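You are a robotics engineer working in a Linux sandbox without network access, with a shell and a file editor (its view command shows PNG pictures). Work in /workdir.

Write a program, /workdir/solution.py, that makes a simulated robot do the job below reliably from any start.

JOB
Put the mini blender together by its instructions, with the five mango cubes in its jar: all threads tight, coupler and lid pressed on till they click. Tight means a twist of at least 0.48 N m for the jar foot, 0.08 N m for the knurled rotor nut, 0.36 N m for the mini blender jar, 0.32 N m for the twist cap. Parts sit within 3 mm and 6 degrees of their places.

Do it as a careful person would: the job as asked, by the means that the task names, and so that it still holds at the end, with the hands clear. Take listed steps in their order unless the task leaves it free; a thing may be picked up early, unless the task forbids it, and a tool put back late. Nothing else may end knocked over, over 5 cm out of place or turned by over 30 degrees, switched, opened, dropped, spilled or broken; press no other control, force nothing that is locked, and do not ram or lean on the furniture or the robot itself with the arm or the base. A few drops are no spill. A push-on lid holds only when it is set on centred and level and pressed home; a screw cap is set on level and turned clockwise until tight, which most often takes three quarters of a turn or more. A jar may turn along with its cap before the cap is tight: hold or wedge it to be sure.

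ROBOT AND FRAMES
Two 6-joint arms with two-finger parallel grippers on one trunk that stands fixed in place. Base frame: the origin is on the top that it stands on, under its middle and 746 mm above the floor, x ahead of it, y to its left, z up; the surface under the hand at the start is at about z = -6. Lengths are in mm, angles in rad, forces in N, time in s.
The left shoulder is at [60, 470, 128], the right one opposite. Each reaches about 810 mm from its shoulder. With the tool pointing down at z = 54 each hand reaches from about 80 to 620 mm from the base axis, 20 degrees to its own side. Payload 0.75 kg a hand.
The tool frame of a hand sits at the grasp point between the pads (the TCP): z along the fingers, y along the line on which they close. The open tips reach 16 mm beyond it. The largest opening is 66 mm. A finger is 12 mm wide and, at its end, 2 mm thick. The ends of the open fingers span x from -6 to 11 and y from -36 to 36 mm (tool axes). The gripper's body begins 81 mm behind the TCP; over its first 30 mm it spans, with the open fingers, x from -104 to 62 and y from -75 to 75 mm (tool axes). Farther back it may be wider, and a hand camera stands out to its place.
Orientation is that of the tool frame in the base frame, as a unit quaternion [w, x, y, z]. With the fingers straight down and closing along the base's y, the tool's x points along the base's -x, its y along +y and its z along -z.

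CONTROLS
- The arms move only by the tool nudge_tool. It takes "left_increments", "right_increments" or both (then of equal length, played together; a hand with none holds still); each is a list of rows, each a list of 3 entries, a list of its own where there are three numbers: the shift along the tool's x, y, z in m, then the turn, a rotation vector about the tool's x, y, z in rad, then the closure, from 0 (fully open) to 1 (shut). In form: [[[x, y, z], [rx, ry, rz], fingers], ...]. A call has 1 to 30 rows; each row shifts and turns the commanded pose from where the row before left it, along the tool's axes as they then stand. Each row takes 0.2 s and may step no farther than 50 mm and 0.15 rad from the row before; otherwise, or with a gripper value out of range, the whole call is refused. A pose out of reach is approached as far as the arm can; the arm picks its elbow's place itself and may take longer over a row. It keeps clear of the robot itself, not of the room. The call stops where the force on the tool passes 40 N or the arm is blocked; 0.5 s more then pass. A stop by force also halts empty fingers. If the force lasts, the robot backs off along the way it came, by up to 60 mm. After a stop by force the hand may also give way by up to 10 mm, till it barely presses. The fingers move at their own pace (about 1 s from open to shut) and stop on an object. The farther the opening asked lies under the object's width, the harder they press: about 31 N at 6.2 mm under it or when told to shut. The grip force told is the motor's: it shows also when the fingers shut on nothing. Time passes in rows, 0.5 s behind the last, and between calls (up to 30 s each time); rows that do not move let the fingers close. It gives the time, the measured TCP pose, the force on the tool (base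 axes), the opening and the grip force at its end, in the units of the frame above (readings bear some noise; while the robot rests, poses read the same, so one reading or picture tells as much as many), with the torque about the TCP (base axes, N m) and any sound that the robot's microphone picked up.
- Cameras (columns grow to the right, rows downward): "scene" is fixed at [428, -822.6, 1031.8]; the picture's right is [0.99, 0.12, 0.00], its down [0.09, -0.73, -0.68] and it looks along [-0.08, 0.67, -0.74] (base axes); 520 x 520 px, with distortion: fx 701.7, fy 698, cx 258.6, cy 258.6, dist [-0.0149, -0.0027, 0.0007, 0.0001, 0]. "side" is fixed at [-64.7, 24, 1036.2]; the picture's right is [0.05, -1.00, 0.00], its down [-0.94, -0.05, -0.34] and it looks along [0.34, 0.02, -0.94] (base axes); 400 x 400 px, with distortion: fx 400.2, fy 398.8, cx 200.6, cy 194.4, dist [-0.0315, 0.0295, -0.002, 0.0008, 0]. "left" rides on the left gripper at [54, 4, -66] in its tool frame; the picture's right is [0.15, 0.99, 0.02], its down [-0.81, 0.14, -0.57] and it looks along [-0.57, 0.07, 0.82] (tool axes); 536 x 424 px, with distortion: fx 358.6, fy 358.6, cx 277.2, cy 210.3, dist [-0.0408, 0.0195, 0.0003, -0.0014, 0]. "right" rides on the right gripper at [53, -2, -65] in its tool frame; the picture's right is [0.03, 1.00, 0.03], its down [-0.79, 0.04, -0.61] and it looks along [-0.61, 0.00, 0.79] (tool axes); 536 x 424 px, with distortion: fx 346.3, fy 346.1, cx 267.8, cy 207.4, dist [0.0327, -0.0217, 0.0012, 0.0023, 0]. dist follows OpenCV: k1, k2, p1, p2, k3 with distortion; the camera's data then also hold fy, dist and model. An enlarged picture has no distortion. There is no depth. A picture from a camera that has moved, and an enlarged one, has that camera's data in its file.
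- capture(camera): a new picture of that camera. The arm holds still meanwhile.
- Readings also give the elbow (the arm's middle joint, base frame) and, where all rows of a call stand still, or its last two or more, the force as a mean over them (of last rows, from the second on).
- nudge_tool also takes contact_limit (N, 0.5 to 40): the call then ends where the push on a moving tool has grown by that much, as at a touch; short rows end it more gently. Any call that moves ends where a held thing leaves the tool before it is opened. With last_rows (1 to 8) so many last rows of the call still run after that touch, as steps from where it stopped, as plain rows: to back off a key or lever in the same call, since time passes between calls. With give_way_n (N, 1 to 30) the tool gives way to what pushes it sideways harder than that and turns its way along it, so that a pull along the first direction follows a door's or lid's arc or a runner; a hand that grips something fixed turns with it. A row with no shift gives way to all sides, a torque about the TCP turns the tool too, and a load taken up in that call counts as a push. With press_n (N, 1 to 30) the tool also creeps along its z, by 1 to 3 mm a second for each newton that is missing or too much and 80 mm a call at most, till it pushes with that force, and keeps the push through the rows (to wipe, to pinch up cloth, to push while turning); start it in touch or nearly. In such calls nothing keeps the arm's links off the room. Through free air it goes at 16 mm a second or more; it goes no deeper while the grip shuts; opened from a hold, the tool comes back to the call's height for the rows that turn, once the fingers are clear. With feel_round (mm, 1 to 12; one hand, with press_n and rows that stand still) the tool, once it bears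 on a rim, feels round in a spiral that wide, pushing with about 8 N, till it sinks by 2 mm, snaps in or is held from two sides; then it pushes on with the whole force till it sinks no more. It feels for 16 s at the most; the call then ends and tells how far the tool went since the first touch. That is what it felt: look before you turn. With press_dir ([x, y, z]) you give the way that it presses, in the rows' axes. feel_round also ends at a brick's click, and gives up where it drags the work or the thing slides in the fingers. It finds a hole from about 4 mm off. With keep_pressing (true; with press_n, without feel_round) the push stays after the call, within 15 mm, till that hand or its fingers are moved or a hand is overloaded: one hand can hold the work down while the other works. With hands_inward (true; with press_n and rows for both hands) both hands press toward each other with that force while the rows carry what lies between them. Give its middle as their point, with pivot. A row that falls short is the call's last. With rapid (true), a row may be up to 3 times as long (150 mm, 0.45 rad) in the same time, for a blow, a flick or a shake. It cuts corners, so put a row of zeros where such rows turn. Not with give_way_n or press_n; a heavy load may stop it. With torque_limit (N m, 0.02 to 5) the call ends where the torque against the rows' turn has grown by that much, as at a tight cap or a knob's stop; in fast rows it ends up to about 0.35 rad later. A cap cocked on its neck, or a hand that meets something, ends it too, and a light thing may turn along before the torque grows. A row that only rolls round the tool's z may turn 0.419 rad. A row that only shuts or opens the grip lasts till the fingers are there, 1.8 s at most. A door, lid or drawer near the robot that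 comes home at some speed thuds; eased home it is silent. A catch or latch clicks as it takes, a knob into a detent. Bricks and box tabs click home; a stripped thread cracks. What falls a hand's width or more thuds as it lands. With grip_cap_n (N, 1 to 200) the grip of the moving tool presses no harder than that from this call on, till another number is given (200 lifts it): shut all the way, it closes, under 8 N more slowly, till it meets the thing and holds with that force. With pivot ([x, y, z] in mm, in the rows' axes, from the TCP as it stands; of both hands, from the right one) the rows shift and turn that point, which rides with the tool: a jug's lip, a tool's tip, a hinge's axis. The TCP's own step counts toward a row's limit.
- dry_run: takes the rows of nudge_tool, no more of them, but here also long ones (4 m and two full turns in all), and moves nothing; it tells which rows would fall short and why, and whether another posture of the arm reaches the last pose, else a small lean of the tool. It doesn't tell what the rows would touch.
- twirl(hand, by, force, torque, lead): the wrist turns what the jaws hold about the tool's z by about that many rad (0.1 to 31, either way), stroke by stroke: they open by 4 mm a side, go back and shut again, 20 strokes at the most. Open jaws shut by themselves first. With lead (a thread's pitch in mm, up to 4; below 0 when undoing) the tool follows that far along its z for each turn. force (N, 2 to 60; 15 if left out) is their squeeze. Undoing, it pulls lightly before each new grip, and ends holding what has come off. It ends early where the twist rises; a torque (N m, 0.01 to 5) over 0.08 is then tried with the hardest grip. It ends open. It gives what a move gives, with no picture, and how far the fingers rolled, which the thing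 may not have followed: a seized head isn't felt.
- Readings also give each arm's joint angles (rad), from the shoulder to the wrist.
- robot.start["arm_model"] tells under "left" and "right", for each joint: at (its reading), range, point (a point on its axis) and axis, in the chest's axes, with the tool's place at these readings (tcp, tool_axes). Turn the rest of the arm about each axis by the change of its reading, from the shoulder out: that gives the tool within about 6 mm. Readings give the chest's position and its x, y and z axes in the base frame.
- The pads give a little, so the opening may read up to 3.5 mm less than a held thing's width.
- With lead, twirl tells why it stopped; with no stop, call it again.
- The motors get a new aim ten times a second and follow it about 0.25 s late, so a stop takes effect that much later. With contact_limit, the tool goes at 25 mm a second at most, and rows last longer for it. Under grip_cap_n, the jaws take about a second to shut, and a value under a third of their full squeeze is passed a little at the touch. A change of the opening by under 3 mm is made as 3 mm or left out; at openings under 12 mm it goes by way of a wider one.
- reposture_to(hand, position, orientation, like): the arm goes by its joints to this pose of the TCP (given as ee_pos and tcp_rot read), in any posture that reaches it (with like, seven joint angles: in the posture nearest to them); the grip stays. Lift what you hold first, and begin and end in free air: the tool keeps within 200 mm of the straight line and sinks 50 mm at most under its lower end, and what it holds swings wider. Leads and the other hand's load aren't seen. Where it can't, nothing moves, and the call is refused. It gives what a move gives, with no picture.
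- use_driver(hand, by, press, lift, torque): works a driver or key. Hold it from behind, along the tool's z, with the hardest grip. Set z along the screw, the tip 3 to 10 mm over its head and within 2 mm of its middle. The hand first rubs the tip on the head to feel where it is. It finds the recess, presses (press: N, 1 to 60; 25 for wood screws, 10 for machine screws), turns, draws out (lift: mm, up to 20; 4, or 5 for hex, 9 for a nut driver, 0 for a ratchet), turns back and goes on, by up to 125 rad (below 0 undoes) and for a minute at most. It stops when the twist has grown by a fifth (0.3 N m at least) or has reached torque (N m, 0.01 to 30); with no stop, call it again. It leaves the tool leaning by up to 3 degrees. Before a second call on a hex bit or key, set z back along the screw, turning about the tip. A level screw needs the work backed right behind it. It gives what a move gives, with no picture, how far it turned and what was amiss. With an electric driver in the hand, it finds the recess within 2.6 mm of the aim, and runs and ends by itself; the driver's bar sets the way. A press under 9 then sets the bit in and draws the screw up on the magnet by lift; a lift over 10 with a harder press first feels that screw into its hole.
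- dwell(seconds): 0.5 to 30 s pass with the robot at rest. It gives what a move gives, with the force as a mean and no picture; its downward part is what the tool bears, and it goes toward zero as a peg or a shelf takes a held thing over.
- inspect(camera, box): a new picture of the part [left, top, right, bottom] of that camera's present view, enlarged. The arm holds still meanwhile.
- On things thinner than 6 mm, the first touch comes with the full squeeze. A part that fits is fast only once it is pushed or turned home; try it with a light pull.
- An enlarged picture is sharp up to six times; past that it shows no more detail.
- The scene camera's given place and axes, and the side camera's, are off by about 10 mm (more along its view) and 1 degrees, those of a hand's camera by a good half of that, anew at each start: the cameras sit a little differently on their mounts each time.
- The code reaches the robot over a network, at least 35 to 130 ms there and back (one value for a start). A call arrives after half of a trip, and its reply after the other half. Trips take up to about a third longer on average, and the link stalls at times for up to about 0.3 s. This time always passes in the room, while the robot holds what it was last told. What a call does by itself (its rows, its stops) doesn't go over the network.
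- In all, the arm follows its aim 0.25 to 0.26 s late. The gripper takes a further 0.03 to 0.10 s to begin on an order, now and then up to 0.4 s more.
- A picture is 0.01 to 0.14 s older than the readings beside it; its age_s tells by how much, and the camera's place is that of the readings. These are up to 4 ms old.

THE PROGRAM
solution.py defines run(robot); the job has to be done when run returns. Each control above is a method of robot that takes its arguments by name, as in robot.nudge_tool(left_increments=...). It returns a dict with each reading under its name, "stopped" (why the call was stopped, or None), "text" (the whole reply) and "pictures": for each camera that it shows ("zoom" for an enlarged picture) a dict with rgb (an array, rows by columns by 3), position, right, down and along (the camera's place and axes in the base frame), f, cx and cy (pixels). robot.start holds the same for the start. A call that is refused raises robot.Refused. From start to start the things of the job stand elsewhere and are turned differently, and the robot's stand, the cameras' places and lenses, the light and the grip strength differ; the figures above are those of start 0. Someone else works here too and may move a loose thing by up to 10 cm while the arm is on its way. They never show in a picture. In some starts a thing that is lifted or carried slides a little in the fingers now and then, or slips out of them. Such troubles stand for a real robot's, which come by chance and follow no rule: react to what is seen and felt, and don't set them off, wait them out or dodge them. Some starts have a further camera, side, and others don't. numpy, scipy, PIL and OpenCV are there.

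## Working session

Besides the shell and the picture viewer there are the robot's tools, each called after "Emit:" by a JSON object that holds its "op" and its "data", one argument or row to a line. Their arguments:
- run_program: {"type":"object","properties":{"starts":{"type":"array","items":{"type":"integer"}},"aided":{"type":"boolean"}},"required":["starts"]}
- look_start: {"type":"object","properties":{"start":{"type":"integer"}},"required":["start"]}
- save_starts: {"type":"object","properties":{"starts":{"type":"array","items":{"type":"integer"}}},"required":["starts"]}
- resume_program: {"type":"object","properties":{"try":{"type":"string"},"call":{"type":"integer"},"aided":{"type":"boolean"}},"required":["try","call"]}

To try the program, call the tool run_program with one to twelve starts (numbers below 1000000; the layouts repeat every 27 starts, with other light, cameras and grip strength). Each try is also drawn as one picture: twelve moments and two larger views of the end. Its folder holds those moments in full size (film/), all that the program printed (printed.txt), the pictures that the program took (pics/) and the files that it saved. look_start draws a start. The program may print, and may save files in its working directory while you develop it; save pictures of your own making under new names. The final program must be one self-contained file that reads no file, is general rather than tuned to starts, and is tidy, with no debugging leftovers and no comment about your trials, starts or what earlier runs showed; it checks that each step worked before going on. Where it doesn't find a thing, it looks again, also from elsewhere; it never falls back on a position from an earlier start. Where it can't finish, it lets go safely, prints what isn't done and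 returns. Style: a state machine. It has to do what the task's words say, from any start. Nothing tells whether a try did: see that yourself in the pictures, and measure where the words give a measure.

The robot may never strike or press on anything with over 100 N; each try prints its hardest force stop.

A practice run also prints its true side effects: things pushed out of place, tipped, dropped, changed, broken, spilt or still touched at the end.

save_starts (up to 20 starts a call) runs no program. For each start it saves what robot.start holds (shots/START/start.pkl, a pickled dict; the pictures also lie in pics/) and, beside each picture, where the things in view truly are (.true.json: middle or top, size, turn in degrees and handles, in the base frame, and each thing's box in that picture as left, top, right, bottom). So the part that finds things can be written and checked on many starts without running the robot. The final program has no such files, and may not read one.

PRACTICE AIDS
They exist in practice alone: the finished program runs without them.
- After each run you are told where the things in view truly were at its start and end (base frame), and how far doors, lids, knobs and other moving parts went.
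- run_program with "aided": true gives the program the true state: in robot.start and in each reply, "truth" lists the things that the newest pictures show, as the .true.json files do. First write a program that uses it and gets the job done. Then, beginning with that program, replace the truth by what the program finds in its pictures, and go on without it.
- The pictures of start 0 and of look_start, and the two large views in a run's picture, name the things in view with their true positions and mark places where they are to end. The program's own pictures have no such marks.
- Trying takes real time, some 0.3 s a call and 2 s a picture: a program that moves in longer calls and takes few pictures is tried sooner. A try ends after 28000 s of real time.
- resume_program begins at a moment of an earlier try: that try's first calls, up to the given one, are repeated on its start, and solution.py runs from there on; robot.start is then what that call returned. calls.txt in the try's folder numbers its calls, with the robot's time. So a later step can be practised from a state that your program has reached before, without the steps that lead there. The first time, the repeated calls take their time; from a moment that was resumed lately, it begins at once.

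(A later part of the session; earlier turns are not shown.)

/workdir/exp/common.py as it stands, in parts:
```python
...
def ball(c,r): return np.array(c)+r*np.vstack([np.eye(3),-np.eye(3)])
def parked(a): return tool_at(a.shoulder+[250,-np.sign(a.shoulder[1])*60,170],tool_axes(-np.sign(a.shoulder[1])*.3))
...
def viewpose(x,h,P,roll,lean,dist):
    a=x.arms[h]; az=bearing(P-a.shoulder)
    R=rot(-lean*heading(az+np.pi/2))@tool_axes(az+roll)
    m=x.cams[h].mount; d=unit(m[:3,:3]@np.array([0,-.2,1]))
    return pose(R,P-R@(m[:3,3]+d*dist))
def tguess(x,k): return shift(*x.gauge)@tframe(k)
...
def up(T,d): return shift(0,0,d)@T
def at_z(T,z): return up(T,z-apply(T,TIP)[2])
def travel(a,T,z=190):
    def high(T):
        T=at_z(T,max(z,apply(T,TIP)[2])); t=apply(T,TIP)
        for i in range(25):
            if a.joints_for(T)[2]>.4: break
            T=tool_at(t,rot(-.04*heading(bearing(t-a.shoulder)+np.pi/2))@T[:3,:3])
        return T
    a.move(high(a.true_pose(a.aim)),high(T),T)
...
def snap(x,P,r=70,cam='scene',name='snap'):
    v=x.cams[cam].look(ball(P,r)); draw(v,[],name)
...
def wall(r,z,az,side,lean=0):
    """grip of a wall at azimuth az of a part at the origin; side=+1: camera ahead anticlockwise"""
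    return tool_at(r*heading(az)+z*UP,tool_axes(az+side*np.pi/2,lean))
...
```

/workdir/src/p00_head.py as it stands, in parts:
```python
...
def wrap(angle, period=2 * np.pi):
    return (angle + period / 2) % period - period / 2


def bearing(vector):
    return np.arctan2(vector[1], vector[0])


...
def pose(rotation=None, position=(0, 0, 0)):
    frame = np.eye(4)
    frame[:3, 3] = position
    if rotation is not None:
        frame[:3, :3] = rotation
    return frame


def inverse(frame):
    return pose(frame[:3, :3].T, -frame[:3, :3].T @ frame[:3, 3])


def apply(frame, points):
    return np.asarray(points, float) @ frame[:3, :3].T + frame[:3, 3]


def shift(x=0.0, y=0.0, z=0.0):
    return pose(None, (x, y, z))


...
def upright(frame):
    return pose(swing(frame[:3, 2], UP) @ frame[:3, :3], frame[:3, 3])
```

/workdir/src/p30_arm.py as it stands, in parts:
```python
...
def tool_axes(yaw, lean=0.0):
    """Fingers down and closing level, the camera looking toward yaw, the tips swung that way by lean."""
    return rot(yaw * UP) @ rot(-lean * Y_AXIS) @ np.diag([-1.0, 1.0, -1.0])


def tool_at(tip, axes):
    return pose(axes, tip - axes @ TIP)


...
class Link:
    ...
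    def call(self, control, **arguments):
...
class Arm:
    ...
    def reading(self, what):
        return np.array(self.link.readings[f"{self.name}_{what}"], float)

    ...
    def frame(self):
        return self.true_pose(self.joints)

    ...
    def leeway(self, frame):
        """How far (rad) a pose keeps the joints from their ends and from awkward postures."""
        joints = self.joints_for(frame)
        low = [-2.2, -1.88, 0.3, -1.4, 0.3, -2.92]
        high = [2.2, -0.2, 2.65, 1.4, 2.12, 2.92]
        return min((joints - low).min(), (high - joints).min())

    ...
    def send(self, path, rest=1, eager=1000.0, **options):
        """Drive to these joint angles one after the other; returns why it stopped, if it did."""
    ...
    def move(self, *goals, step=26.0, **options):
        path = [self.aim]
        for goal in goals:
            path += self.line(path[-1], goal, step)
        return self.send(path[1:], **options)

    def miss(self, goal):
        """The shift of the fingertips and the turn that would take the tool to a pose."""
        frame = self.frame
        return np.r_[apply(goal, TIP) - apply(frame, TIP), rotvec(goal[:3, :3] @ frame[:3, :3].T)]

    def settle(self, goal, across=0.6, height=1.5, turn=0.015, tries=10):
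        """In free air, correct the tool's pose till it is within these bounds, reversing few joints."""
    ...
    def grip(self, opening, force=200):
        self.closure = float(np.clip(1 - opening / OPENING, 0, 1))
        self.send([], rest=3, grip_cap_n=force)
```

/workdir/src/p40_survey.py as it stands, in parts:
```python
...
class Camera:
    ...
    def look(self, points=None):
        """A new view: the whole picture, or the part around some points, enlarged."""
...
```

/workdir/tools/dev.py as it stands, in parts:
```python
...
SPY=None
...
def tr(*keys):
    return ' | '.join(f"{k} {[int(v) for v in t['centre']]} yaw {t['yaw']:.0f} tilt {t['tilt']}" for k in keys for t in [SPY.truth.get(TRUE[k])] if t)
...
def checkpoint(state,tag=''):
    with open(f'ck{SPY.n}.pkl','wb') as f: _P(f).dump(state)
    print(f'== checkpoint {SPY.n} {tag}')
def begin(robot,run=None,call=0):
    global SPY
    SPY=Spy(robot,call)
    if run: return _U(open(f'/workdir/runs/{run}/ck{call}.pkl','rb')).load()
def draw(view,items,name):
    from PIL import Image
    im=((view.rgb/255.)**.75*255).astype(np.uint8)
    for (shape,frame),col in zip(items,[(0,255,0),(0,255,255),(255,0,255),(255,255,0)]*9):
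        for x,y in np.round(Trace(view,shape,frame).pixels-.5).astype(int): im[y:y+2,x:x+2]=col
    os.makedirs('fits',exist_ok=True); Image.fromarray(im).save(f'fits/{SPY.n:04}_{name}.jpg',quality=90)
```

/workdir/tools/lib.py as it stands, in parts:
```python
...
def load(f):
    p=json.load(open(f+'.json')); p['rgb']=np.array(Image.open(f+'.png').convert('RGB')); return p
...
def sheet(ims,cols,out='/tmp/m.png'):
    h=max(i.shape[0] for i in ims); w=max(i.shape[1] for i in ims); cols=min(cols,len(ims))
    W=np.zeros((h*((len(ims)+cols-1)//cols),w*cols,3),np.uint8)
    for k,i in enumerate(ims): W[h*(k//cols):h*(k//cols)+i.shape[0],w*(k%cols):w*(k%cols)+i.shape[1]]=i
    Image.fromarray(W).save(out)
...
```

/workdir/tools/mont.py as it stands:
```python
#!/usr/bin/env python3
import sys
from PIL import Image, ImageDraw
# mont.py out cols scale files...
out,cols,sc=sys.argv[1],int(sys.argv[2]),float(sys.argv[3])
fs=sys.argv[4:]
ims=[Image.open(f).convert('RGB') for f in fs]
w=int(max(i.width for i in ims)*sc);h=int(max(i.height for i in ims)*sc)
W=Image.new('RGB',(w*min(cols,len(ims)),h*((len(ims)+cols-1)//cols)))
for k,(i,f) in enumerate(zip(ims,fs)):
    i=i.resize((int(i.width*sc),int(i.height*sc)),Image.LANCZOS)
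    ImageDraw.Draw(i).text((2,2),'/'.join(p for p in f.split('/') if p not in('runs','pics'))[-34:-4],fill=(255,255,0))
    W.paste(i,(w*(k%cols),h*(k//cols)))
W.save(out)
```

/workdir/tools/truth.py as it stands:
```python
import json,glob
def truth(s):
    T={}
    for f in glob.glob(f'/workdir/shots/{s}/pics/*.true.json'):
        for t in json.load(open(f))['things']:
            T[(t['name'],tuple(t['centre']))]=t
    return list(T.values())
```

```bash
cd /workdir && cat src/p40_survey.py exp/common.py
```

```text
# ---------------------------------------------------------------- cameras and self-calibration

class Camera:
    """A fixed camera, or one that rides on an arm."""

    def __init__(self, link, name, picture, arm=None):
        self.link, self.name, self.arm = link, name, arm
        self.lens = View(picture)
        self.given = self.lens.frame if arm is None else inverse(arm.read_pose) @ self.lens.frame
        self.mount = self.given             # in the tool frame, or the base frame for a fixed camera
        self.errors = np.zeros(6)

    def place(self, joints, errors=None, arm_errors=None):
        fix = motion(self.errors if errors is None else errors)
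        return self.mount @ fix if self.arm is None else self.arm.true_pose(joints, arm_errors) @ fix @ self.mount

    def look(self, points=None):
        """A new view: the whole picture, or the part around some points, enlarged."""
        if points is None:
            picture = self.link.call("capture", camera=self.name)["pictures"][self.name]
        else:
            picture = self.link.call("inspect", camera=self.name, box=self.box(points))["pictures"]["zoom"]
        view = View(picture)
        view.camera = self
        view.joints = self.arm and self.arm.backward(view.frame @ inverse(self.given))
        view.frame = self.place(view.joints)
        if self.arm:
            view.tool = self.arm.true_pose(view.joints)
            view.blockers.append((fingers_body(self.arm.opening), view.tool))
        return view

    def box(self, points):
        self.lens.frame = self.place(self.arm and self.arm.joints)
        size = self.lens.size
        pixels = np.clip(self.lens.pixels(points), 0, size)
        half = size / 2 * np.clip((np.ptp(pixels, axis=0) / size).max(), 1 / 6, 1)
        middle = np.clip((pixels.min(0) + pixels.max(0)) / 2, half, size - half)
        return [int(round(edge)) for edge in np.r_[middle - half, middle + half]]

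    def find_mount(self):
        """Place a hand's camera by the outline of its open fingers; returns the covariance left, or None."""
        view = self.look()
        view.frame, view.blockers = self.given, []
        outline, spread = fingers_outline(self.arm.opening), np.array([5, 5, 8, 0.007, 0.007, 0.007])
        depths = [shift(*depth * view.frame[:3, 2]) for depth in np.arange(-27, 28, 3)]
        starts = search(view, outline, depths, grid(18, 1) @ view.frame[:3, :2].T, 1, 0.03, 6)
        best = max((fit(view, outline, start, spread, anchor=np.eye(4)) for _, start in starts),
                   key=lambda found: found.support)
        if best.support < 0.88:
            return None
        self.mount = inverse(best.frame) @ self.given
        return np.linalg.inv(best.information / 4 + np.diag(spread ** -2.0)) + np.diag([0.3, 0.1, 0.3, 0, 0, 0]) ** 2


class Survey:
    """Least squares over all sightings of upright parts, for the errors of the arms and cameras,
    the size of the parts and the places where they stand."""

    def __init__(self, cameras):
        self.cameras, self.sightings, self.slots = cameras, [], {}
        self.values, self.expected, self.prior = np.zeros(0), np.zeros(0), np.zeros((0, 0))
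        self.unknown("scale", [1.0], np.diag([0.025]) ** 2)
        for camera in cameras.values():
            if camera.arm:
                self.unknown(camera.arm, np.zeros(9), np.diag([0.014, 0.008, 0.01, 0.05, 0.05, 0.05, 3, 3, 2]) ** 2)
            else:
                self.unknown(camera, np.zeros(6), np.diag([10, 10, 18, 0.015, 0.015, 0.015]) ** 2)

    def unknown(self, key, value, covariance):
        self.slots[key] = len(self.values) + np.arange(len(value))
        self.values, self.expected = np.r_[self.values, value], np.r_[self.expected, value]
        self.prior = np.pad(self.prior, (0, len(value)))
        self.prior[-len(value):, -len(value):] = np.linalg.inv(covariance)

    def __getitem__(self, key):
        return self.values[self.slots[key]]

    @property
    def scale(self):
        return self["scale"][0]

    @staticmethod
    def misfit(sighting, values):
        """How far a sighted part is from standing upright at its landmark."""
        seen = sighting["seen"]
        camera = sighting["camera"].place(sighting["joints"], values[4:10], values[10:])
        frame = camera @ pose(seen[:3, :3], seen[:3, 3] * values[0])
        return twist_of(inverse(frame) @ pose(upright(frame)[:3, :3], values[1:4]))[:5]

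    def linearise(self, sighting):
        values = self.values[sighting["slots"]]
        here = self.misfit(sighting, values)
        sighting["rates"] = np.array([self.misfit(sighting, values + 1e-5 * axis) - here
                                      for axis in np.eye(len(values))]).T / 1e-5

    def add(self, landmark, view, found):
        """Take in a fit of a part that has not moved since the landmark was named; False if it does not agree."""
        if landmark not in self.slots:
            self.unknown(landmark, found.frame[:3, 3], np.eye(3) * 100 ** 2)
        camera, seen = view.camera, inverse(view.frame) @ found.frame
        keys = ["scale", landmark, camera] + [camera.arm] * bool(camera.arm)
        lever = np.eye(5)
        lever[0, 4], lever[1, 3] = -found.height, found.height
        noise = 4 * np.linalg.inv(found.information + np.diag([1e-4, 1e-4, 1e-4, 1, 1, 1e3]))[:5, :5]
        noise += lever @ np.diag([0.3, 0.3, 0.4, 0.004, 0.004]) ** 2 @ lever.T
        ray = seen[:3, 3] @ seen[:3, :3]
        noise[:3, :3] += np.outer(ray, ray) * 0.003 ** 2
        sighting = dict(camera=camera, joints=view.joints, seen=pose(seen[:3, :3], seen[:3, 3] / self.scale),
                        slots=np.concatenate([self.slots[key] for key in keys]), weight=np.linalg.inv(noise))
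        self.linearise(sighting)
        doubt = np.linalg.inv(self.normal_equations()[0])[np.ix_(sighting["slots"], sighting["slots"])]
        misfit = self.misfit(sighting, self.values[sighting["slots"]])
        if misfit @ np.linalg.solve(sighting["rates"] @ doubt @ sighting["rates"].T + noise, misfit) > 40:
            return False
        self.sightings.append(sighting)
        self.solve()
        self.linearise(sighting)
        return True

    def normal_equations(self):
        matrix, pull = self.prior.copy(), self.prior @ (self.expected - self.values)
        for sighting in self.sightings:
            slots, rates = sighting["slots"], sighting["rates"]
            misfit = self.misfit(sighting, self.values[slots])
            weight = sighting["weight"] / np.sqrt(1 + misfit @ sighting["weight"] @ misfit / 10)
            matrix[np.ix_(slots, slots)] += rates.T @ weight @ rates
            pull[slots] -= rates.T @ weight @ misfit
        return matrix, pull

    def solve(self):
        for _ in range(4):
            self.values = self.values + np.linalg.solve(*self.normal_equations())
        for key in self.slots:
            if isinstance(key, (Arm, Camera)):
                key.errors = self[key]


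class X:
    """experiment state"""
    def __init__(s):
        s.link=Link(SPY); s.arms={h:Arm(s.link,h) for h in HANDS}
        s.cams={n:Camera(s.link,n,p,s.arms.get(n)) for n,p in SPY.start['pictures'].items()}
        s.survey=Survey(s.cams); s.at={}
def shp(x,k): return SHAPES[k].sized(x.survey.scale)
def ball(c,r): return np.array(c)+r*np.vstack([np.eye(3),-np.eye(3)])
def parked(a): return tool_at(a.shoulder+[250,-np.sign(a.shoulder[1])*60,170],tool_axes(-np.sign(a.shoulder[1])*.3))
def see(x,cam,k,guess,rad=8,tilt=.01,yaw=.2,mark=None,faint=.006,block=()):
    sh=shp(x,k); c=x.cams[cam]; P=apply(guess,sh.edges(np.array([0,0,1e3]))[0])
    v=c.look(np.vstack([P+d for d in ball([0,0,0],rad+3)])); st=max(1,rad/12); v.blockers+=list(block)
    C=search(v,sh,[guess],grid(rad,st)@v.frame[:3,:2].T,st,.01,3)
    F=max((fit(v,sh,g,[rad,rad,rad,tilt,tilt,yaw],2*st,faint,anchor=guess) for _,g in C),key=lambda F:F.support)
    draw(v,[(sh,F.frame)],k); F.view=v
    if mark: F.ok=F.support>.62 and x.survey.add(mark,v,F)
    return F
def viewpose(x,h,P,roll,lean,dist):
    a=x.arms[h]; az=bearing(P-a.shoulder)
    R=rot(-lean*heading(az+np.pi/2))@tool_axes(az+roll)
    m=x.cams[h].mount; d=unit(m[:3,:3]@np.array([0,-.2,1]))
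    return pose(R,P-R@(m[:3,3]+d*dist))
def tguess(x,k): return shift(*x.gauge)@tframe(k)
def calibrate(x,hands=HANDS):
    x.gauge=np.zeros(3)
    for h,a in x.arms.items():
        for k in (0,1,-1,2,-2):
            a.move(parked(a)@spin(k)); cov=x.cams[h].find_mount()
            if cov is not None: break
            print('no mount',h,k)
        x.survey.unknown(x.cams[h],np.zeros(6),cov)
    x.cams['scene'].look()
    mark=lambda k:(k,*SPY.truth[TRUE[k]]['centre'])
    for h in hands:
        n=0; a=x.arms[h]
        for k,z,views in (('base',90,[(0,.4,220),(2.5,.45,190),(1,.35,160),(-1.3,.55,170),(-2.5,.35,150)]),(('foot',30,[(-1.2,0,190),(1.2,0.1,190)]) if h=='left' else ('lid',20,[(-1.2,0,250),(1.2,.1,250)]))):
            for roll,lean,dist in views:
                g=tguess(x,k); T=viewpose(x,h,g[:3,3]+[0,0,z],roll,lean,dist)
                while a.leeway(T)<0 and lean<1: lean+=.05; T=viewpose(x,h,g[:3,3]+[0,0,z],roll,lean,dist)
                if n==5: a.move(shift(0,0,40)@a.frame@shift(0,0,-40))
                a.move(T); G=tguess(x,k); n+=1
                if n<4: G=see(x,h,k,G,48,.2,1e-4).frame
                F=see(x,h,k,G,6 if n<4 else 18,.2,1e-4,mark=mark(k))
                if F.ok: x.gauge=x.survey[mark(k)]-tframe(k)[:3,3]
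                if F.support<.7 or not F.ok or n==7: print(h,k,round(F.support,2),F.ok,x.gauge,round(x.survey.scale,4),np.degrees(a.errors[:6]),a.errors[6:])
        a.move(shift(0,0,40)@a.frame@shift(0,0,-40),parked(a))
    for k in('base','foot','lid'):
        F=see(x,'scene',k,tframe(k),36,.1,1e-4,mark=mark(k)); x.at[k]=tguess(x,k)
def up(T,d): return shift(0,0,d)@T
def at_z(T,z): return up(T,z-apply(T,TIP)[2])
def travel(a,T,z=190):
    def high(T):
        T=at_z(T,max(z,apply(T,TIP)[2])); t=apply(T,TIP)
        for i in range(25):
            if a.joints_for(T)[2]>.4: break
            T=tool_at(t,rot(-.04*heading(bearing(t-a.shoulder)+np.pi/2))@T[:3,:3])
        return T
    a.move(high(a.true_pose(a.aim)),high(T),T)
def inhand(x,h,k,guess,spread=(2,1,3,.08,.15,.2),rad=4):
    a=x.arms[h]; sh=shp(x,k); g=a.frame@guess; P=apply(g,sh.edges(np.array([0,0,1e3]))[0])
    v=x.cams[h].look(np.vstack([P+d for d in ball([0,0,0],rad+3)])); g=v.tool@guess
    R=np.kron(np.eye(2),guess[:3,:3].T); cov=R@np.diag(np.square(spread))@R.T
    C=[(0,g)]+search(v,sh,[shift(*d*unit(g[:3,3]-v.eye))@g for d in(-4,-2,0,2,4)],grid(rad,.7)@v.frame[:3,:2].T,.7,.01,5)
    F=max((fit(v,sh,c,cov,r,.006,anchor=g) for _,c in C for r in (1,3)),key=lambda F:F.support); draw(v,[(sh,F.frame)],'held_'+k)
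    H=inverse(v.tool)@F.frame; print('  held',k,'sup',round(F.support,2),'moved',H[:3,3]-guess[:3,3],np.degrees(rotvec(H[:3,:3]@guess[:3,:3].T)),'open',a.opening)
    return H
def pick(x,h,k,grasp,wide,force=200,hover=35,yaw=.2):
    """grasp(frame)->tool pose"""
    a=x.arms[h]; a.closure=0; travel(a,up(grasp(tguess(x,k)),hover))
    for i in range(2):
        F=see(x,h,k,tguess(x,k),8,yaw=yaw)
        if np.linalg.norm(a.miss(grasp(tguess(x,k)))[:2])<12: break
        travel(a,up(grasp(tguess(x,k)),hover))
    T=grasp(F.frame); print('pick',k,'sup',round(F.support,2),F.frame[:3,3]-tguess(x,k)[:3,3],'leeway',round(a.leeway(T),2))
    a.closure=1-wide/66; a.settle(up(T,hover-10),1,2); a.move(up(T,3),step=5); a.settle(T,.8,1,tries=5); print('  miss',a.miss(T)[:3]); H=inverse(a.frame)@F.frame
    a.grip(0,force); a.send([],rest=3); print('  gripped',a.opening,a.reading('grip_force'),a.miss(T)[:3]); H[1,3]=(inverse(T)@F.frame)[1,3]
    if a.opening<.4 or np.linalg.norm((F.frame-tguess(x,k))[:3,3])>25:
        a.grip(wide); a.move(up(T,80)); x.cams['side'].look(); return pick(x,h,k,grasp,wide,force,hover,yaw)
    a.move(up(T,50),step=8); return inhand(x,h,k,H)
def snap(x,P,r=70,cam='scene',name='snap'):
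    v=x.cams[cam].look(ball(P,r)); draw(v,[],name)
def state(x,h,H,seat,tag='',k=()):
    a=x.arms[h]; P=a.frame@H; C=a.true_pose(a.aim)@H
    print(f'[{SPY.n}]',tag,'part',P[:3,3]-seat[:3,3],'tilt',np.degrees(P[:2,2]).round(1),'lag',np.degrees(rotvec(C[:3,:3]@P[:3,:3].T)[2]).round(1),'F',a.load()[:3].round(1),'M',a.load()[3:],'TW',round(a.twist(seat[:3,3]),2),'o',a.opening,tr(*k))

def wall(r,z,az,side,lean=0):
    """grip of a wall at azimuth az of a part at the origin; side=+1: camera ahead anticlockwise"""
    return tool_at(r*heading(az)+z*UP,tool_axes(az+side*np.pi/2,lean))
def about(C,ang,dz=0): return shift(*C[:2],dz)@spin(ang)@shift(*-C[:2])
def down(a,P,z,roll=0,lean=0): return tool_at(P[:3,3]+[0,0,z],tool_axes(bearing(P[:3,3]-a.shoulder)+roll,lean))
def bring(x,h,k,H,on,z,T,hover,near):
    a=x.arms[h]; s=x.survey.scale; B=tguess(x,on)
    def goal(B): return pose(upright(T@H)[:3,:3],B[:3,3]+[0,0,z*s])
    travel(a,up(goal(B),hover)@inverse(H),apply(up(goal(B),hover)@inverse(H),TIP)[2]+5)
    H=inhand(x,h,k,H); F=see(x,h,on,B,8,yaw=1e-4,block=[(shp(x,k),a.frame@H)]); print(on,F.support,F.share,F.frame[:3,3]-B[:3,3]); B=F.frame; x.at[on]=B
    seat=goal(B); T=seat@inverse(H); a.move(up(T,near+1),step=6); print('settled',a.settle(up(T,near))); x.H=H; x.seat=seat
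    return H,seat,T
```

```bash
cd /workdir && cat exp/e15.py tools/dev.py tools/build.sh tools/lib.py; ls runs/025_start34 runs/025_start34/* | head -80
```

```text
def run(robot):
    x=begin(robot,'024_start34',438); a=x.arms['left']; travel(a,parked(a)); h='right'; a=x.arms[h]; s=x.survey.scale
    C=tguess(x,'foot')[:3,3]; az=bearing(C-a.shoulder)
    H=pick(x,h,'jar',lambda P:shift(*P[:3,3])@wall(42.6*s,115*s,bearing(P[:3,3]-a.shoulder)+np.pi+.8,-1),20,yaw=1e-4,hover=60); snap(x,a.frame[:3,3],120,'scene'); print(tr('jar'))
    a.move(at_z(a.frame,265))
    H,seat,T=bring(x,h,'jar',H,'foot',26.2,wall(33,0,az+np.pi+.8,-1),42,16); checkpoint(x,'jar over'); C=seat[:3,3]
    for d in (12,9,6,3,0,-3,-6):
        a.move(up(T,d),step=2); state(x,h,H,seat,d,['jar','foot'])
    snap(x,C,60,'right'); snap(x,C,100,'side'); checkpoint(x,'jar on')
    for t in range(15,181,15):
        G=about(C,-np.radians(t),-8)@T
        if a.leeway(G)<0: break
        a.move(G); state(x,h,H,seat,t,['jar','base'])
        if a.twist(C)>.5: break
    checkpoint(x,'jar turned')
# ---------------------------------------------------------------- DEV HARNESS (not in the final program)
import pickle, sys, os, types, time
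np.set_printoptions(precision=2,suppress=True,linewidth=220)
TRUE={'base':'mini blender base','coupler':'drive coupler','foot':'jar foot','rotor':'four-winged rotor','nut':'knurled rotor nut','ring':'sealing ring','jar':'mini blender jar','lid':'mini blender lid','cap':'twist cap','cube':'mango cube'}
class Spy:
    """wraps the robot: counts calls, logs them"""
    def __init__(s,robot,n=0):
        s.r=robot; s.start=robot.start; s.Refused=robot.Refused; s.n=n; s.truth={}; s.note(robot.start); s.f=open('log.pkl','wb')
    def note(s,r):
        for t in r.get('truth') or []: s.truth[t['name']]=t
    def __getattr__(s,name):
        def f(**k):
            r=getattr(s.r,name)(**k); s.n+=1; s.note(r)
            pickle.dump((s.n,name,k,{a:b for a,b in r.items() if a!='pictures'}),s.f); s.f.flush()
            known=('time_s','left_','right_','chest','truth','pictures','text','stopped','left joints','right joints','stops so far','head pan')
            ex={a:b for a,b in r.items() if not a.startswith(known)}
            if r['stopped'] or (ex and name not in('inspect','capture')): print(f'   [{s.n}] {name}:',r['stopped'] or '',ex or '')
            return r
        return f
SPY=None
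def tframe(key):
    t=SPY.truth[TRUE[key]]
    c=np.array(t['centre'],float); c[2]-=t['size'][2]/2; y=np.radians(t['yaw']); c[2]=(c[2]+t['foot_top_z'][0])/2
    if key=='jar': c-=heading(y)*(t['size'][0]-t['size'][1])/2
    return pose(rot(y*UP),c)
def tr(*keys):
    return ' | '.join(f"{k} {[int(v) for v in t['centre']]} yaw {t['yaw']:.0f} tilt {t['tilt']}" for k in keys for t in [SPY.truth.get(TRUE[k])] if t)
class _P(pickle.Pickler):
    def persistent_id(s,o):
        if o is SPY: return 'robot'
        if isinstance(o,(type,types.FunctionType)) and globals().get(o.__name__) is o and o.__module__==_P.__module__: return o.__name__
class _U(pickle.Unpickler):
    def persistent_load(s,p): return SPY if p=='robot' else globals()[p]
def checkpoint(state,tag=''):
    with open(f'ck{SPY.n}.pkl','wb') as f: _P(f).dump(state)
    print(f'== checkpoint {SPY.n} {tag}')
def begin(robot,run=None,call=0):
    global SPY
    SPY=Spy(robot,call)
    if run: return _U(open(f'/workdir/runs/{run}/ck{call}.pkl','rb')).load()
def draw(view,items,name):
    from PIL import Image
    im=((view.rgb/255.)**.75*255).astype(np.uint8)
    for (shape,frame),col in zip(items,[(0,255,0),(0,255,255),(255,0,255),(255,255,0)]*9):
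        for x,y in np.round(Trace(view,shape,frame).pixels-.5).astype(int): im[y:y+2,x:x+2]=col
    os.makedirs('fits',exist_ok=True); Image.fromarray(im).save(f'fits/{SPY.n:04}_{name}.jpg',quality=90)
#!/bin/bash
# build.sh [main.py] : dev build with harness; no argument: final build
cd /workdir
if [ -n "$1" ]; then cat src/p[0-9]*.py tools/dev.py "$@" > solution.py; else cat src/p[0-9]*.py > solution.py; fi
python3 -m py_compile solution.py && rm -rf __pycache__
import sys,glob,pickle,json,os
import numpy as np
np.set_printoptions(precision=2,suppress=True,linewidth=200)
for f in sorted(glob.glob('/workdir/src/p[0-9]*.py')): exec(compile(open(f).read(),f,'exec'))
sys.path.insert(0,'/workdir/tools')
from truth import truth
from PIL import Image
SC=[1.036,0.99,0.975,1.,0.986,1.026,0.964,1.008,0.997,0.997,0.966,0.966,1.031,0.975,1.031,1.031,1.011,0.986,0.966,0.984,1.017,0.994,1.017,1.01,1.023,1.017,0.982]
def load(f):
    p=json.load(open(f+'.json')); p['rgb']=np.array(Image.open(f+'.png').convert('RGB')); return p
def true_frame(t):
    c=np.array(t['centre'],float); c[2]-=t['size'][2]/2; y=np.radians(t['yaw'])
    c[2]=(c[2]+t['foot_top_z'][0])/2
    if t['name']=='mini blender jar': c-=heading(y)*(t['size'][0]-t['size'][1])/2
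    return pose(rot(y*UP),c)
def overlay(view,items,k=1,crop=None,text='',gamma=.75):
    im=cv2.resize(((view.rgb/255.)**gamma*255).astype(np.uint8),None,fx=k,fy=k,interpolation=cv2.INTER_CUBIC); P=[]
    for (shape,frame),col in zip(items,[(0,255,0),(0,255,255),(255,0,255),(255,255,0)]*9):
        t=Trace(view,shape,frame); p=(t.pixels+.5)*k-.5; P.append(p)
        for x,y in np.round(p).astype(int): im[y:y+1+(k>1),x:x+1+(k>1)]=col
    if crop and len(np.vstack(P)):
        P=np.vstack(P); c=(P.min(0)+P.max(0))/2; r=np.ptp(P,axis=0).max()*.6+4
        M=np.array([[crop/2/r,0,crop/2-c[0]*crop/2/r],[0,crop/2/r,crop/2-c[1]*crop/2/r]])
        im=cv2.warpAffine(im,M,(crop,crop),flags=cv2.INTER_AREA)
    cv2.putText(im,text,(2,12),0,.42,(255,255,0))
    return im
def sheet(ims,cols,out='/tmp/m.png'):
    h=max(i.shape[0] for i in ims); w=max(i.shape[1] for i in ims); cols=min(cols,len(ims))
    W=np.zeros((h*((len(ims)+cols-1)//cols),w*cols,3),np.uint8)
    for k,i in enumerate(ims): W[h*(k//cols):h*(k//cols)+i.shape[0],w*(k%cols):w*(k%cols)+i.shape[1]]=i
    Image.fromarray(W).save(out)
def read_pose(r,h):
    w,x,y,z=r[h+'_tcp_rot']; return pose(Rotation.from_quat([x,y,z,w]).as_matrix(),r[h+'_ee_pos'])
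def refine_geometry(make,g,obs,free,sig=2.,rounds=4,reach=1.5,faint=.01,verbose=True):
    """obs: dicts view,frame,spread,anchor,scale,(args). joint fit of the geometry."""
    g=np.array(g,float); g[free]+=np.random.rand(len(free))*.01; g0=g.copy()
    for it in range(rounds):
        H=np.eye(len(free))/sig**2; b=-H@(g-g0)[free]
        for o in obs:
            mk=lambda g:make(g,*o.get('args',())).sized(o['scale'])
            sh=mk(g); v=o['view']; F=fit(v,sh,o['frame'],o['spread'],reach,faint,anchor=o['anchor']); o['frame']=F.frame; o['support']=F.support
            t=Trace(v,sh,F.frame); den=v.density(t.points.mean(0)); span=max(2.5,den*reach*(1-it/rounds))
            off,w=t.nearest_edges(span,faint); w=w/(1+(off/span*2)**2)**2
            eye=apply(inverse(F.frame),v.eye)
            def allpts(g):
                s=mk(g); s.hides=lambda p,e:np.zeros(len(p),bool); return s.edges(eye)[0]
            A=allpts(g); idx=np.linalg.norm(t.local[:,None]-A,axis=2).argmin(1); G=[]
            for j in free:
                for e in (1e-4,-1e-4):
                    gg=g.copy(); gg[j]+=e; B=allpts(gg)
                    if len(B)==len(A): break
                G.append(((v.pixels(apply(F.frame,B[idx]))-t.pixels)*t.normals).sum(1)/e)
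            G=np.array(G).T; J=t.rates(); Pr=np.diag(1/np.square(o['spread'])); st=twist_of(inverse(o['anchor'])@F.frame)
            Hp=np.linalg.inv((J.T*w)@J+Pr); C=(G.T*w)@J
            H+=(G.T*w)@G-C@Hp@C.T; b+=(G.T*w)@off-C@Hp@((J.T*w)@off-Pr@st)
        g[free]+=np.linalg.solve(H,b)
        if verbose and it in(0,rounds-1): print(g,'support',np.mean([o['support'] for o in obs]).round(3))
    print('sd',np.sqrt(np.diag(np.linalg.inv(H))))
    return g
def hand_views(run):
    """views of a dev0 run with finger-calibrated mounts"""
    L=pickle.load(open(f'/workdir/runs/{run}/log.pkl','rb')); st=L[0][2]; fix={}; mount={}
    for h in HANDS:
        v=View(st['pictures'][h]); v.frame=inverse(read_pose(st,h))@v.frame; sh=fingers_outline(st[h+'_opening'])
        C=search(v,sh,[shift(*(v.frame[:3,2]*d)) for d in np.arange(-21,22,3)],grid(16,1)@v.frame[:3,:2].T,1,.03,6)
        F=max((fit(v,sh,c,[4,4,6,.007,.007,.007],anchor=np.eye(4)) for _,c in C),key=lambda F:F.support)
        mount[h]=inverse(F.frame)@v.frame; fix[h]=inverse(v.frame)@mount[h]
    last={}; out=[]
    for i,(n,a,r) in enumerate(L):
        last.update(r)
        if n in('capture','inspect'):
            h=a['camera']; v=View(list(r['pictures'].values())[0]); o=dict(view=v,h=h,i=i,kind=n)
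            if h in HANDS:
                v.frame=v.frame@fix[h]; T=v.frame@inverse(mount[h]); v.blockers=[(fingers_body(last[h+'_opening']),T)]
                o.update(T=T,mount=mount[h],q=np.array(last[h+'_joint angles'])[[0,1,3,4,5,6]],F=last[h+'_wrist_force'],cmd=r['cmd'][h])
            out.append(o)
    return st,out
def readlog(run):
    L=[]; f=open(f'/workdir/runs/{run}/log.pkl','rb')
    while True:
        try: L.append(pickle.load(f))
        except Exception: return L
runs/025_start34/calls.txt
runs/025_start34/ck460.pkl
runs/025_start34/ck469.pkl
runs/025_start34/ck476.pkl
runs/025_start34/film.png
runs/025_start34/log.pkl
runs/025_start34/printed.txt
runs/025_start34/solution.py

runs/025_start34:
calls.txt
ck460.pkl
ck469.pkl
ck476.pkl
film
film.png
fits
log.pkl
pics
printed.txt
solution.py

runs/025_start34/film:
00_670s.png
01_670s.png
02_706s.png
03_706s.png
04_706s.png
05_744s.png
06_744s.png
07_784s.png
08_784s.png
09_784s.png
10_799s.png
11_799s.png

runs/025_start34/fits:
0443_jar.jpg
0452_held_jar.jpg
0453_snap.jpg
0456_held_jar.jpg
0457_foot.jpg
0468_snap.jpg
0469_snap.jpg

runs/025_start34/pics:
498_zoom.json
498_zoom.png
504_zoom.json
504_zoom.png
513_zoom.json
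513_zoom.png
514_zoom.json
514_zoom.png
517_zoom.json
517_zoom.png
518_zoom.json
518_zoom.png
530_zoom.json
530_zoom.png
531_zoom.json
531_zoom.png
```

```bash
cd /workdir && python3 tools/mont.py /tmp/m.png 3 0.7 runs/025_start34/fits/0443_jar.jpg runs/025_start34/fits/0452_held_jar.jpg runs/025_start34/fits/0453_snap.jpg runs/025_start34/fits/0456_held_jar.jpg runs/025_start34/fits/0457_foot.jpg runs/025_start34/fits/0469_snap.jpg; cat runs/025_start34/printed.txt | cut -c1-220 | head -20
```

```text
pick jar sup 0.64 [-0.39  1.3   0.  ] leeway 0.49
  miss [0.04 0.51 0.66]
  gripped 2.2 32.6 [-0.03  0.57  0.82]
  held jar sup 0.54 moved [-0.5   2.56  4.57] [-0.52 -0.43  0.  ] open 2.1
jar [353, -192, 104] yaw 121 tilt 2
  held jar sup 0.58 moved [-3.63  3.84 -0.81] [-1.18 -1.6  -0.03] open 2.1
foot 0.3461896066751546 0.7703549060542797 [-1.76  6.16 -0.78]
settled True
== checkpoint 460 jar over
[461] 12 part [ 0.49  0.99 13.2 ] tilt [-0.3 -0.1] lag -0.1 F [-0.2 -0.8 -3.4] M [-0.01  0.07  0.04] TW 0.02 o 2.1 jar [277, 15, 182] yaw 144 tilt 5 | foot [286, -8, 101] yaw 128 tilt 0
[462] 9 part [ 0.91  0.62 13.02] tilt [-0.5 -0.3] lag -0.4 F [-0.8 -0.7  1. ] M [-0.06 -0.03 -0.  ] TW -0.04 o 2.1 jar [277, 15, 182] yaw 144 tilt 5 | foot [286, -8, 101] yaw 128 tilt 0
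[463] 6 part [ 1.3   0.52 12.83] tilt [-0.6 -0.5] lag -0.6 F [-0.4 -1.3  0.7] M [0.02 0.11 0.01] TW -0.02 o 2.1 jar [277, 14, 182] yaw 144 tilt 6 | foot [286, -8, 101] yaw 128 tilt 0
[464] 3 part [ 1.56  0.45 12.36] tilt [-0.6 -0.7] lag -0.5 F [-0.2 -1.7  2.7] M [0.08 0.22 0.01] TW -0.02 o 2.1 jar [277, 14, 182] yaw 144 tilt 6 | foot [286, -8, 101] yaw 128 tilt 0
[465] 0 part [ 2.11  0.94 12.48] tilt [-0.9 -1. ] lag -0.5 F [-1.5 -1.3  5.4] M [-0.09 -0.08  0.01] TW -0.07 o 2.1 jar [277, 14, 182] yaw 144 tilt 6 | foot [286, -8, 101] yaw 128 tilt 0
[466] -3 part [ 2.89  1.96 12.52] tilt [-1.1 -1.4] lag -0.5 F [-0.6 -1.8  7.4] M [0.05 0.16 0.02] TW -0.03 o 2.1 jar [277, 15, 182] yaw 144 tilt 6 | foot [286, -8, 101] yaw 128 tilt 0
[467] -6 part [ 2.94  2.58 12.28] tilt [-1.2 -1.8] lag -0.4 F [-0.4 -1.6  8.4] M [0.07 0.2  0.05] TW 0.01 o 2.1 jar [277, 15, 182] yaw 144 tilt 6 | foot [286, -8, 101] yaw 128 tilt 0
== checkpoint 469 jar on
[470] 15 part [ 8.48  1.98 12.42] tilt [-1.5 -2.3] lag -0.4 F [ 1.6 -0.7  9.5] M [0.24 0.46 0.16] TW 0.22 o 2.1 jar [286, 16, 182] yaw 129 tilt 6 | base [286, -8, 39] yaw 134 tilt 0
[471] 30 part [10.75  0.34 12.27] tilt [-1.6 -2.1] lag 0.1 F [ 1.2 -2.   9.8] M [0.21 0.46 0.13] TW 0.18 o 2.1 jar [293, 16, 182] yaw 114 tilt 6 | base [286, -8, 39] yaw 134 tilt 0
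[472] 45 part [ 8.65  0.32 11.78] tilt [-1.3 -1.7] lag 0.4 F [ 1.7 -0.9 15.2] M [0.3  0.53 0.11] TW 0.18 o 2.1 jar [297, 17, 182] yaw 99 tilt 5 | base [286, -8, 39] yaw 134 tilt 0
```

View /tmp/m.png

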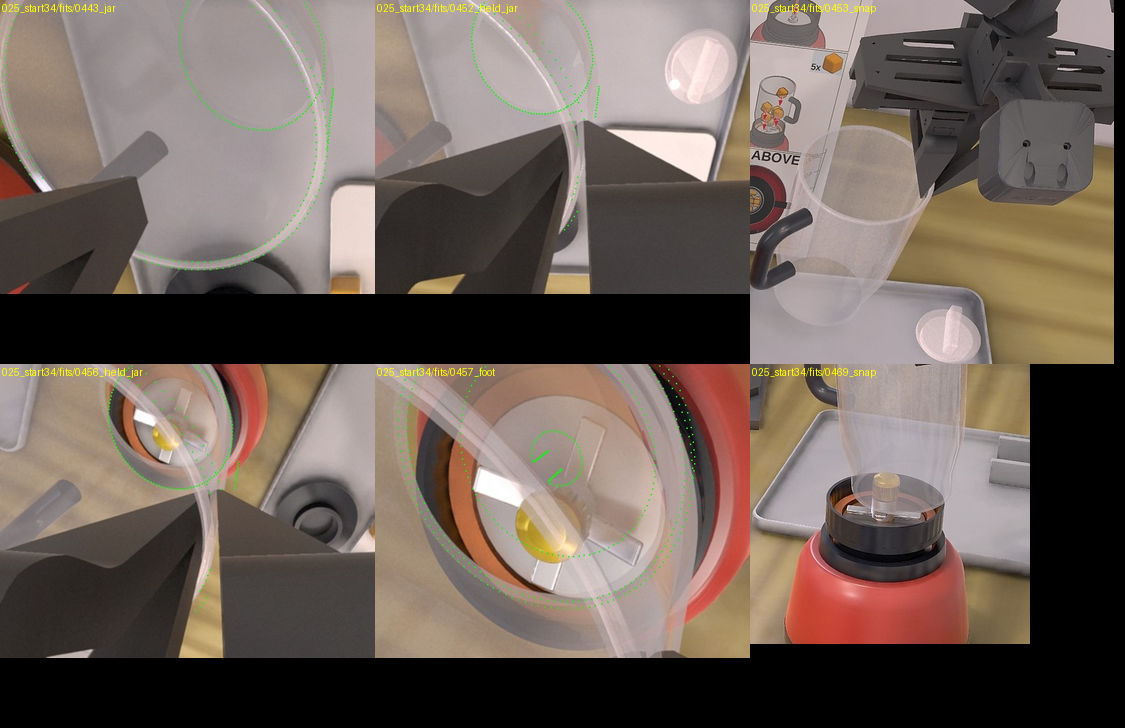

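View /workdir/start0/pics/000_scene.png

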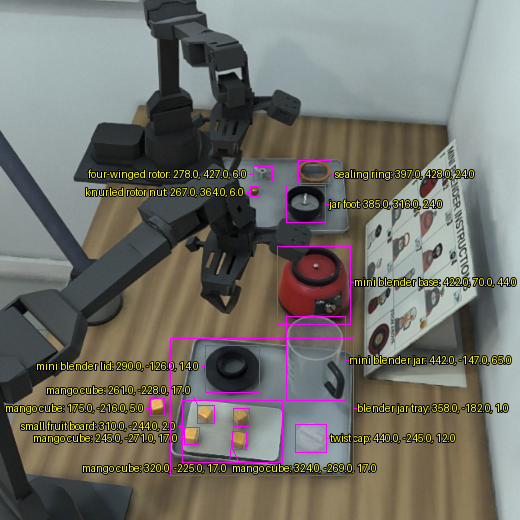

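```bash
cd /workdir && python3 - <<'E'
import sys; sys.path.insert(0,'tools')
from lib import *
ims=[]
for n in (504,513,517,514,530,531):
    im=load(f'runs/025_start34/pics/{n}_zoom')['rgb']
    lab=cv2.cvtColor(im,cv2.COLOR_RGB2LAB); lab[...,0]=cv2.createCLAHE(4,(4,4)).apply(lab[...,0]); ims.append(cv2.cvtColor(lab,cv2.COLOR_LAB2RGB))
sheet(ims,3)
E
```

```text
(no output)
```

View /tmp/m.png

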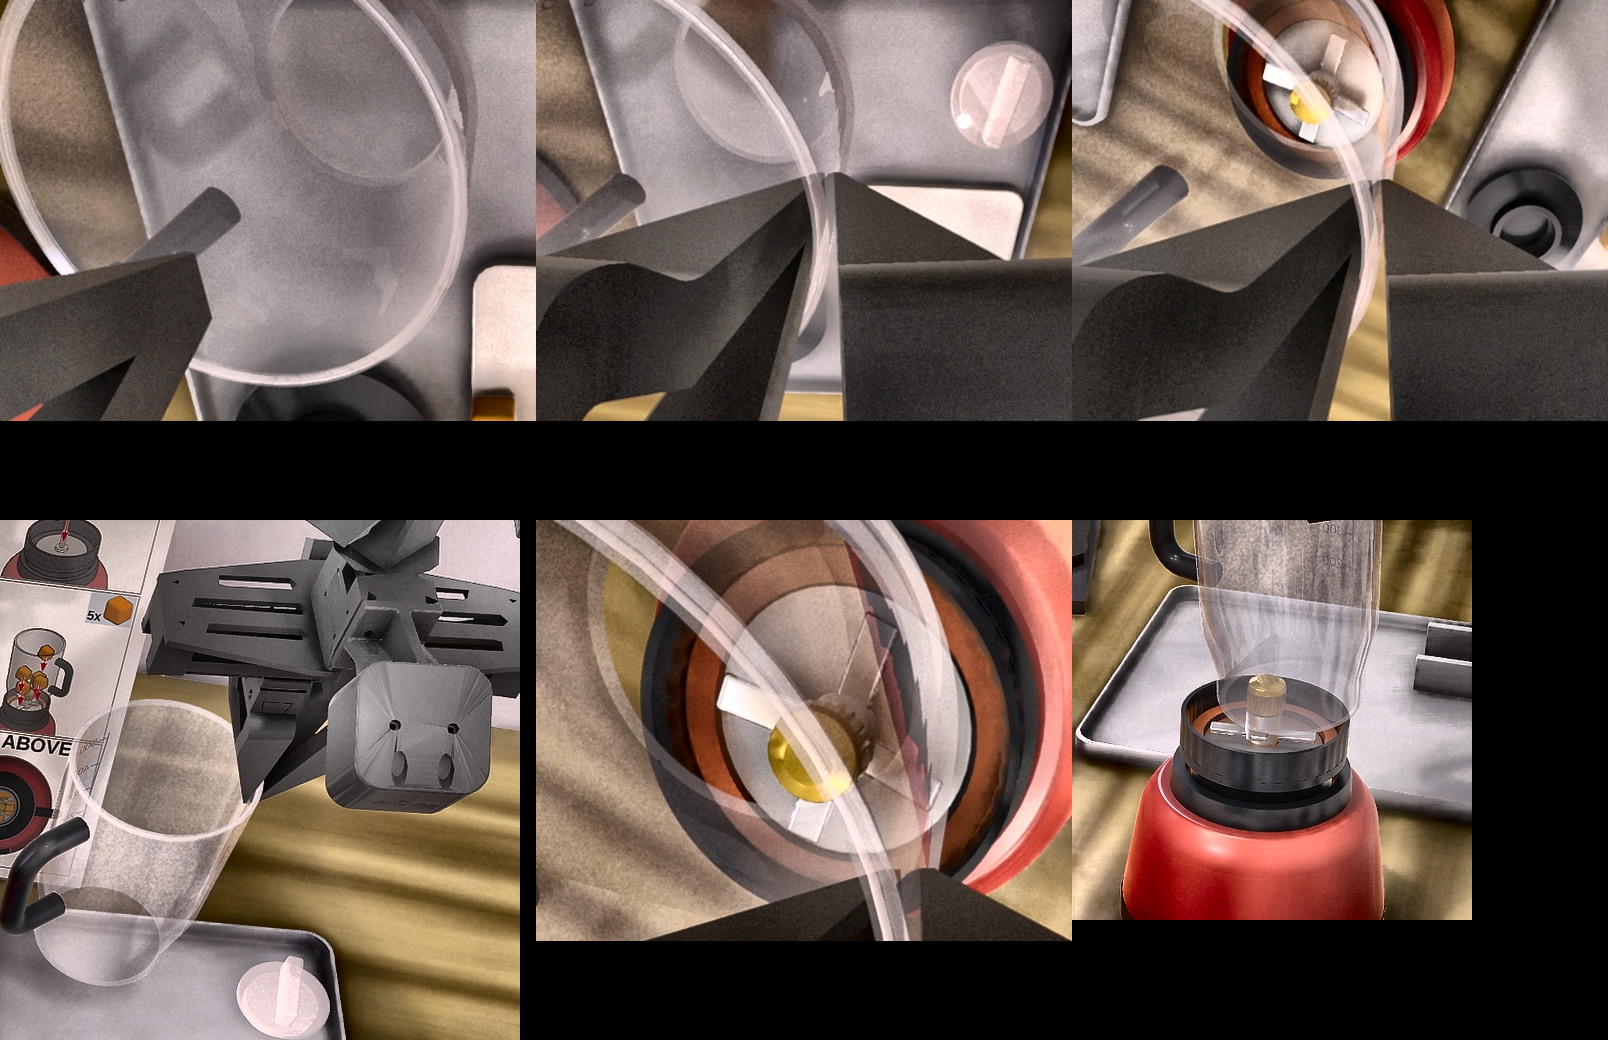

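```bash
cd /workdir && cat > exp/e16.py <<'E'
def keep(x,v,k,F): 
    pickle.dump(dict(rgb=v.rgb,frame=v.frame,focal=v.focal,centre=v.centre,dist=v.dist,tool=v.tool,opening=v.camera.arm and v.camera.arm.opening,k=k,guess=F,scale=x.survey.scale,truth=dict(SPY.truth),gauge=x.gauge),open(f'view{SPY.n:04}_{k}.pkl','wb'))
def watch(x,h,P,roll,lean,dist,r,k,F):
    a=x.arms[h]; T=viewpose(x,h,P,roll,lean,dist)
    while a.leeway(T)<0 and lean<1.3: lean+=.05; T=viewpose(x,h,P,roll,lean,dist)
    a.move(T); v=x.cams[h].look(ball(P,r)); keep(x,v,k,F); draw(v,[],'w'); return v
def run(robot):
    x=begin(robot,'024_start34',438); b=x.arms['left']; b.closure=0; s=x.survey.scale; b.move(at_z(b.frame,200))
    C=tguess(x,'foot')[:3,3]
    for roll,lean in((0,.3),(1.5,.3),(-1.5,.3)): watch(x,'left',C+[0,0,30],roll,lean,170,55,'filled',tguess(x,'foot'))
    travel(b,parked(b)); h='right'; a=x.arms[h]; a.move(at_z(a.frame,240))
    for roll,lean in((0,0),(0,.3),(1.5,0),(2.8,0),(-1.5,0)): watch(x,h,tguess(x,'jar')[:3,3]+[0,0,70],roll,lean,270,100,'jar',tguess(x,'jar'))
    for roll,lean in((0,0),(1.5,0),(-1.5,0)): watch(x,h,tguess(x,'cap')[:3,3]+[0,0,15],roll,lean,250,40,'cap',tguess(x,'cap'))
    checkpoint(x,'viewed')
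    J=tguess(x,'jar'); yaw=bearing(J[:3,0]); az=bearing(J[:3,3]-a.shoulder)
    T=tool_at(J[:3,3]+[0,0,105*s],tool_axes(az+wrap(yaw+np.pi/2-az,np.pi)))
    a.closure=1-44/66; travel(a,up(T,40)); a.settle(up(T,40)); a.move(T,step=5); a.settle(T); a.grip(66); a.send([],rest=3); print('inside',a.opening,a.reading('grip_force'),tr('jar'))
    for d in (5,12):
        a.move(up(T,d),step=3); print(d,a.miss(T)[:3],a.opening,tr('jar'))
    for i in range(2): x.link.call('dwell',seconds=10); print(a.opening,tr('jar'))
    snap(x,a.frame[:3,3],120,'scene')
    a.move(up(T,-1),step=3); a.grip(44); a.move(up(T,50),step=8); print(tr('jar'))
    J=tguess(x,'jar'); yaw=bearing(J[:3,0])
    T=max((shift(*J[:3,3])@wall(42.5*s,108*s,yaw+np.pi,sd) for sd in(-1,1)),key=a.leeway)
    a.closure=1-20/66; travel(a,up(T,40)); a.settle(up(T,40)); a.move(T,step=5); a.settle(T); a.grip(0); a.send([],rest=3); print('wall',a.opening,tr('jar')); H=inverse(a.frame)@J; x.H=H
    for d in (10,40):
        a.move(up(T,d),step=3); print(d,a.miss(T)[:3],a.opening,tr('jar'))
    for i in range(4): x.link.call('dwell',seconds=15); print(a.opening,tr('jar'),a.load())
    checkpoint(x,'held')
    G=a.frame@H; G=pose(upright(G)[:3,:3],C+[0,-60,70]); travel(a,G@inverse(H),280)
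    v=x.cams['right'].look(); keep(x,v,'held',a.frame@H)
    for roll,lean in((0,.3),(0,.6)): watch(x,'left',apply(a.frame@H,[0,0,50]),roll,lean,280,120,'held',a.frame@H)
    print(tr('jar'),(a.frame@H)[:3,3]-x.gauge)
    checkpoint(x,'shown')
E
bash tools/build.sh exp/common.py exp/e16.py
```

```text
(no output)
```

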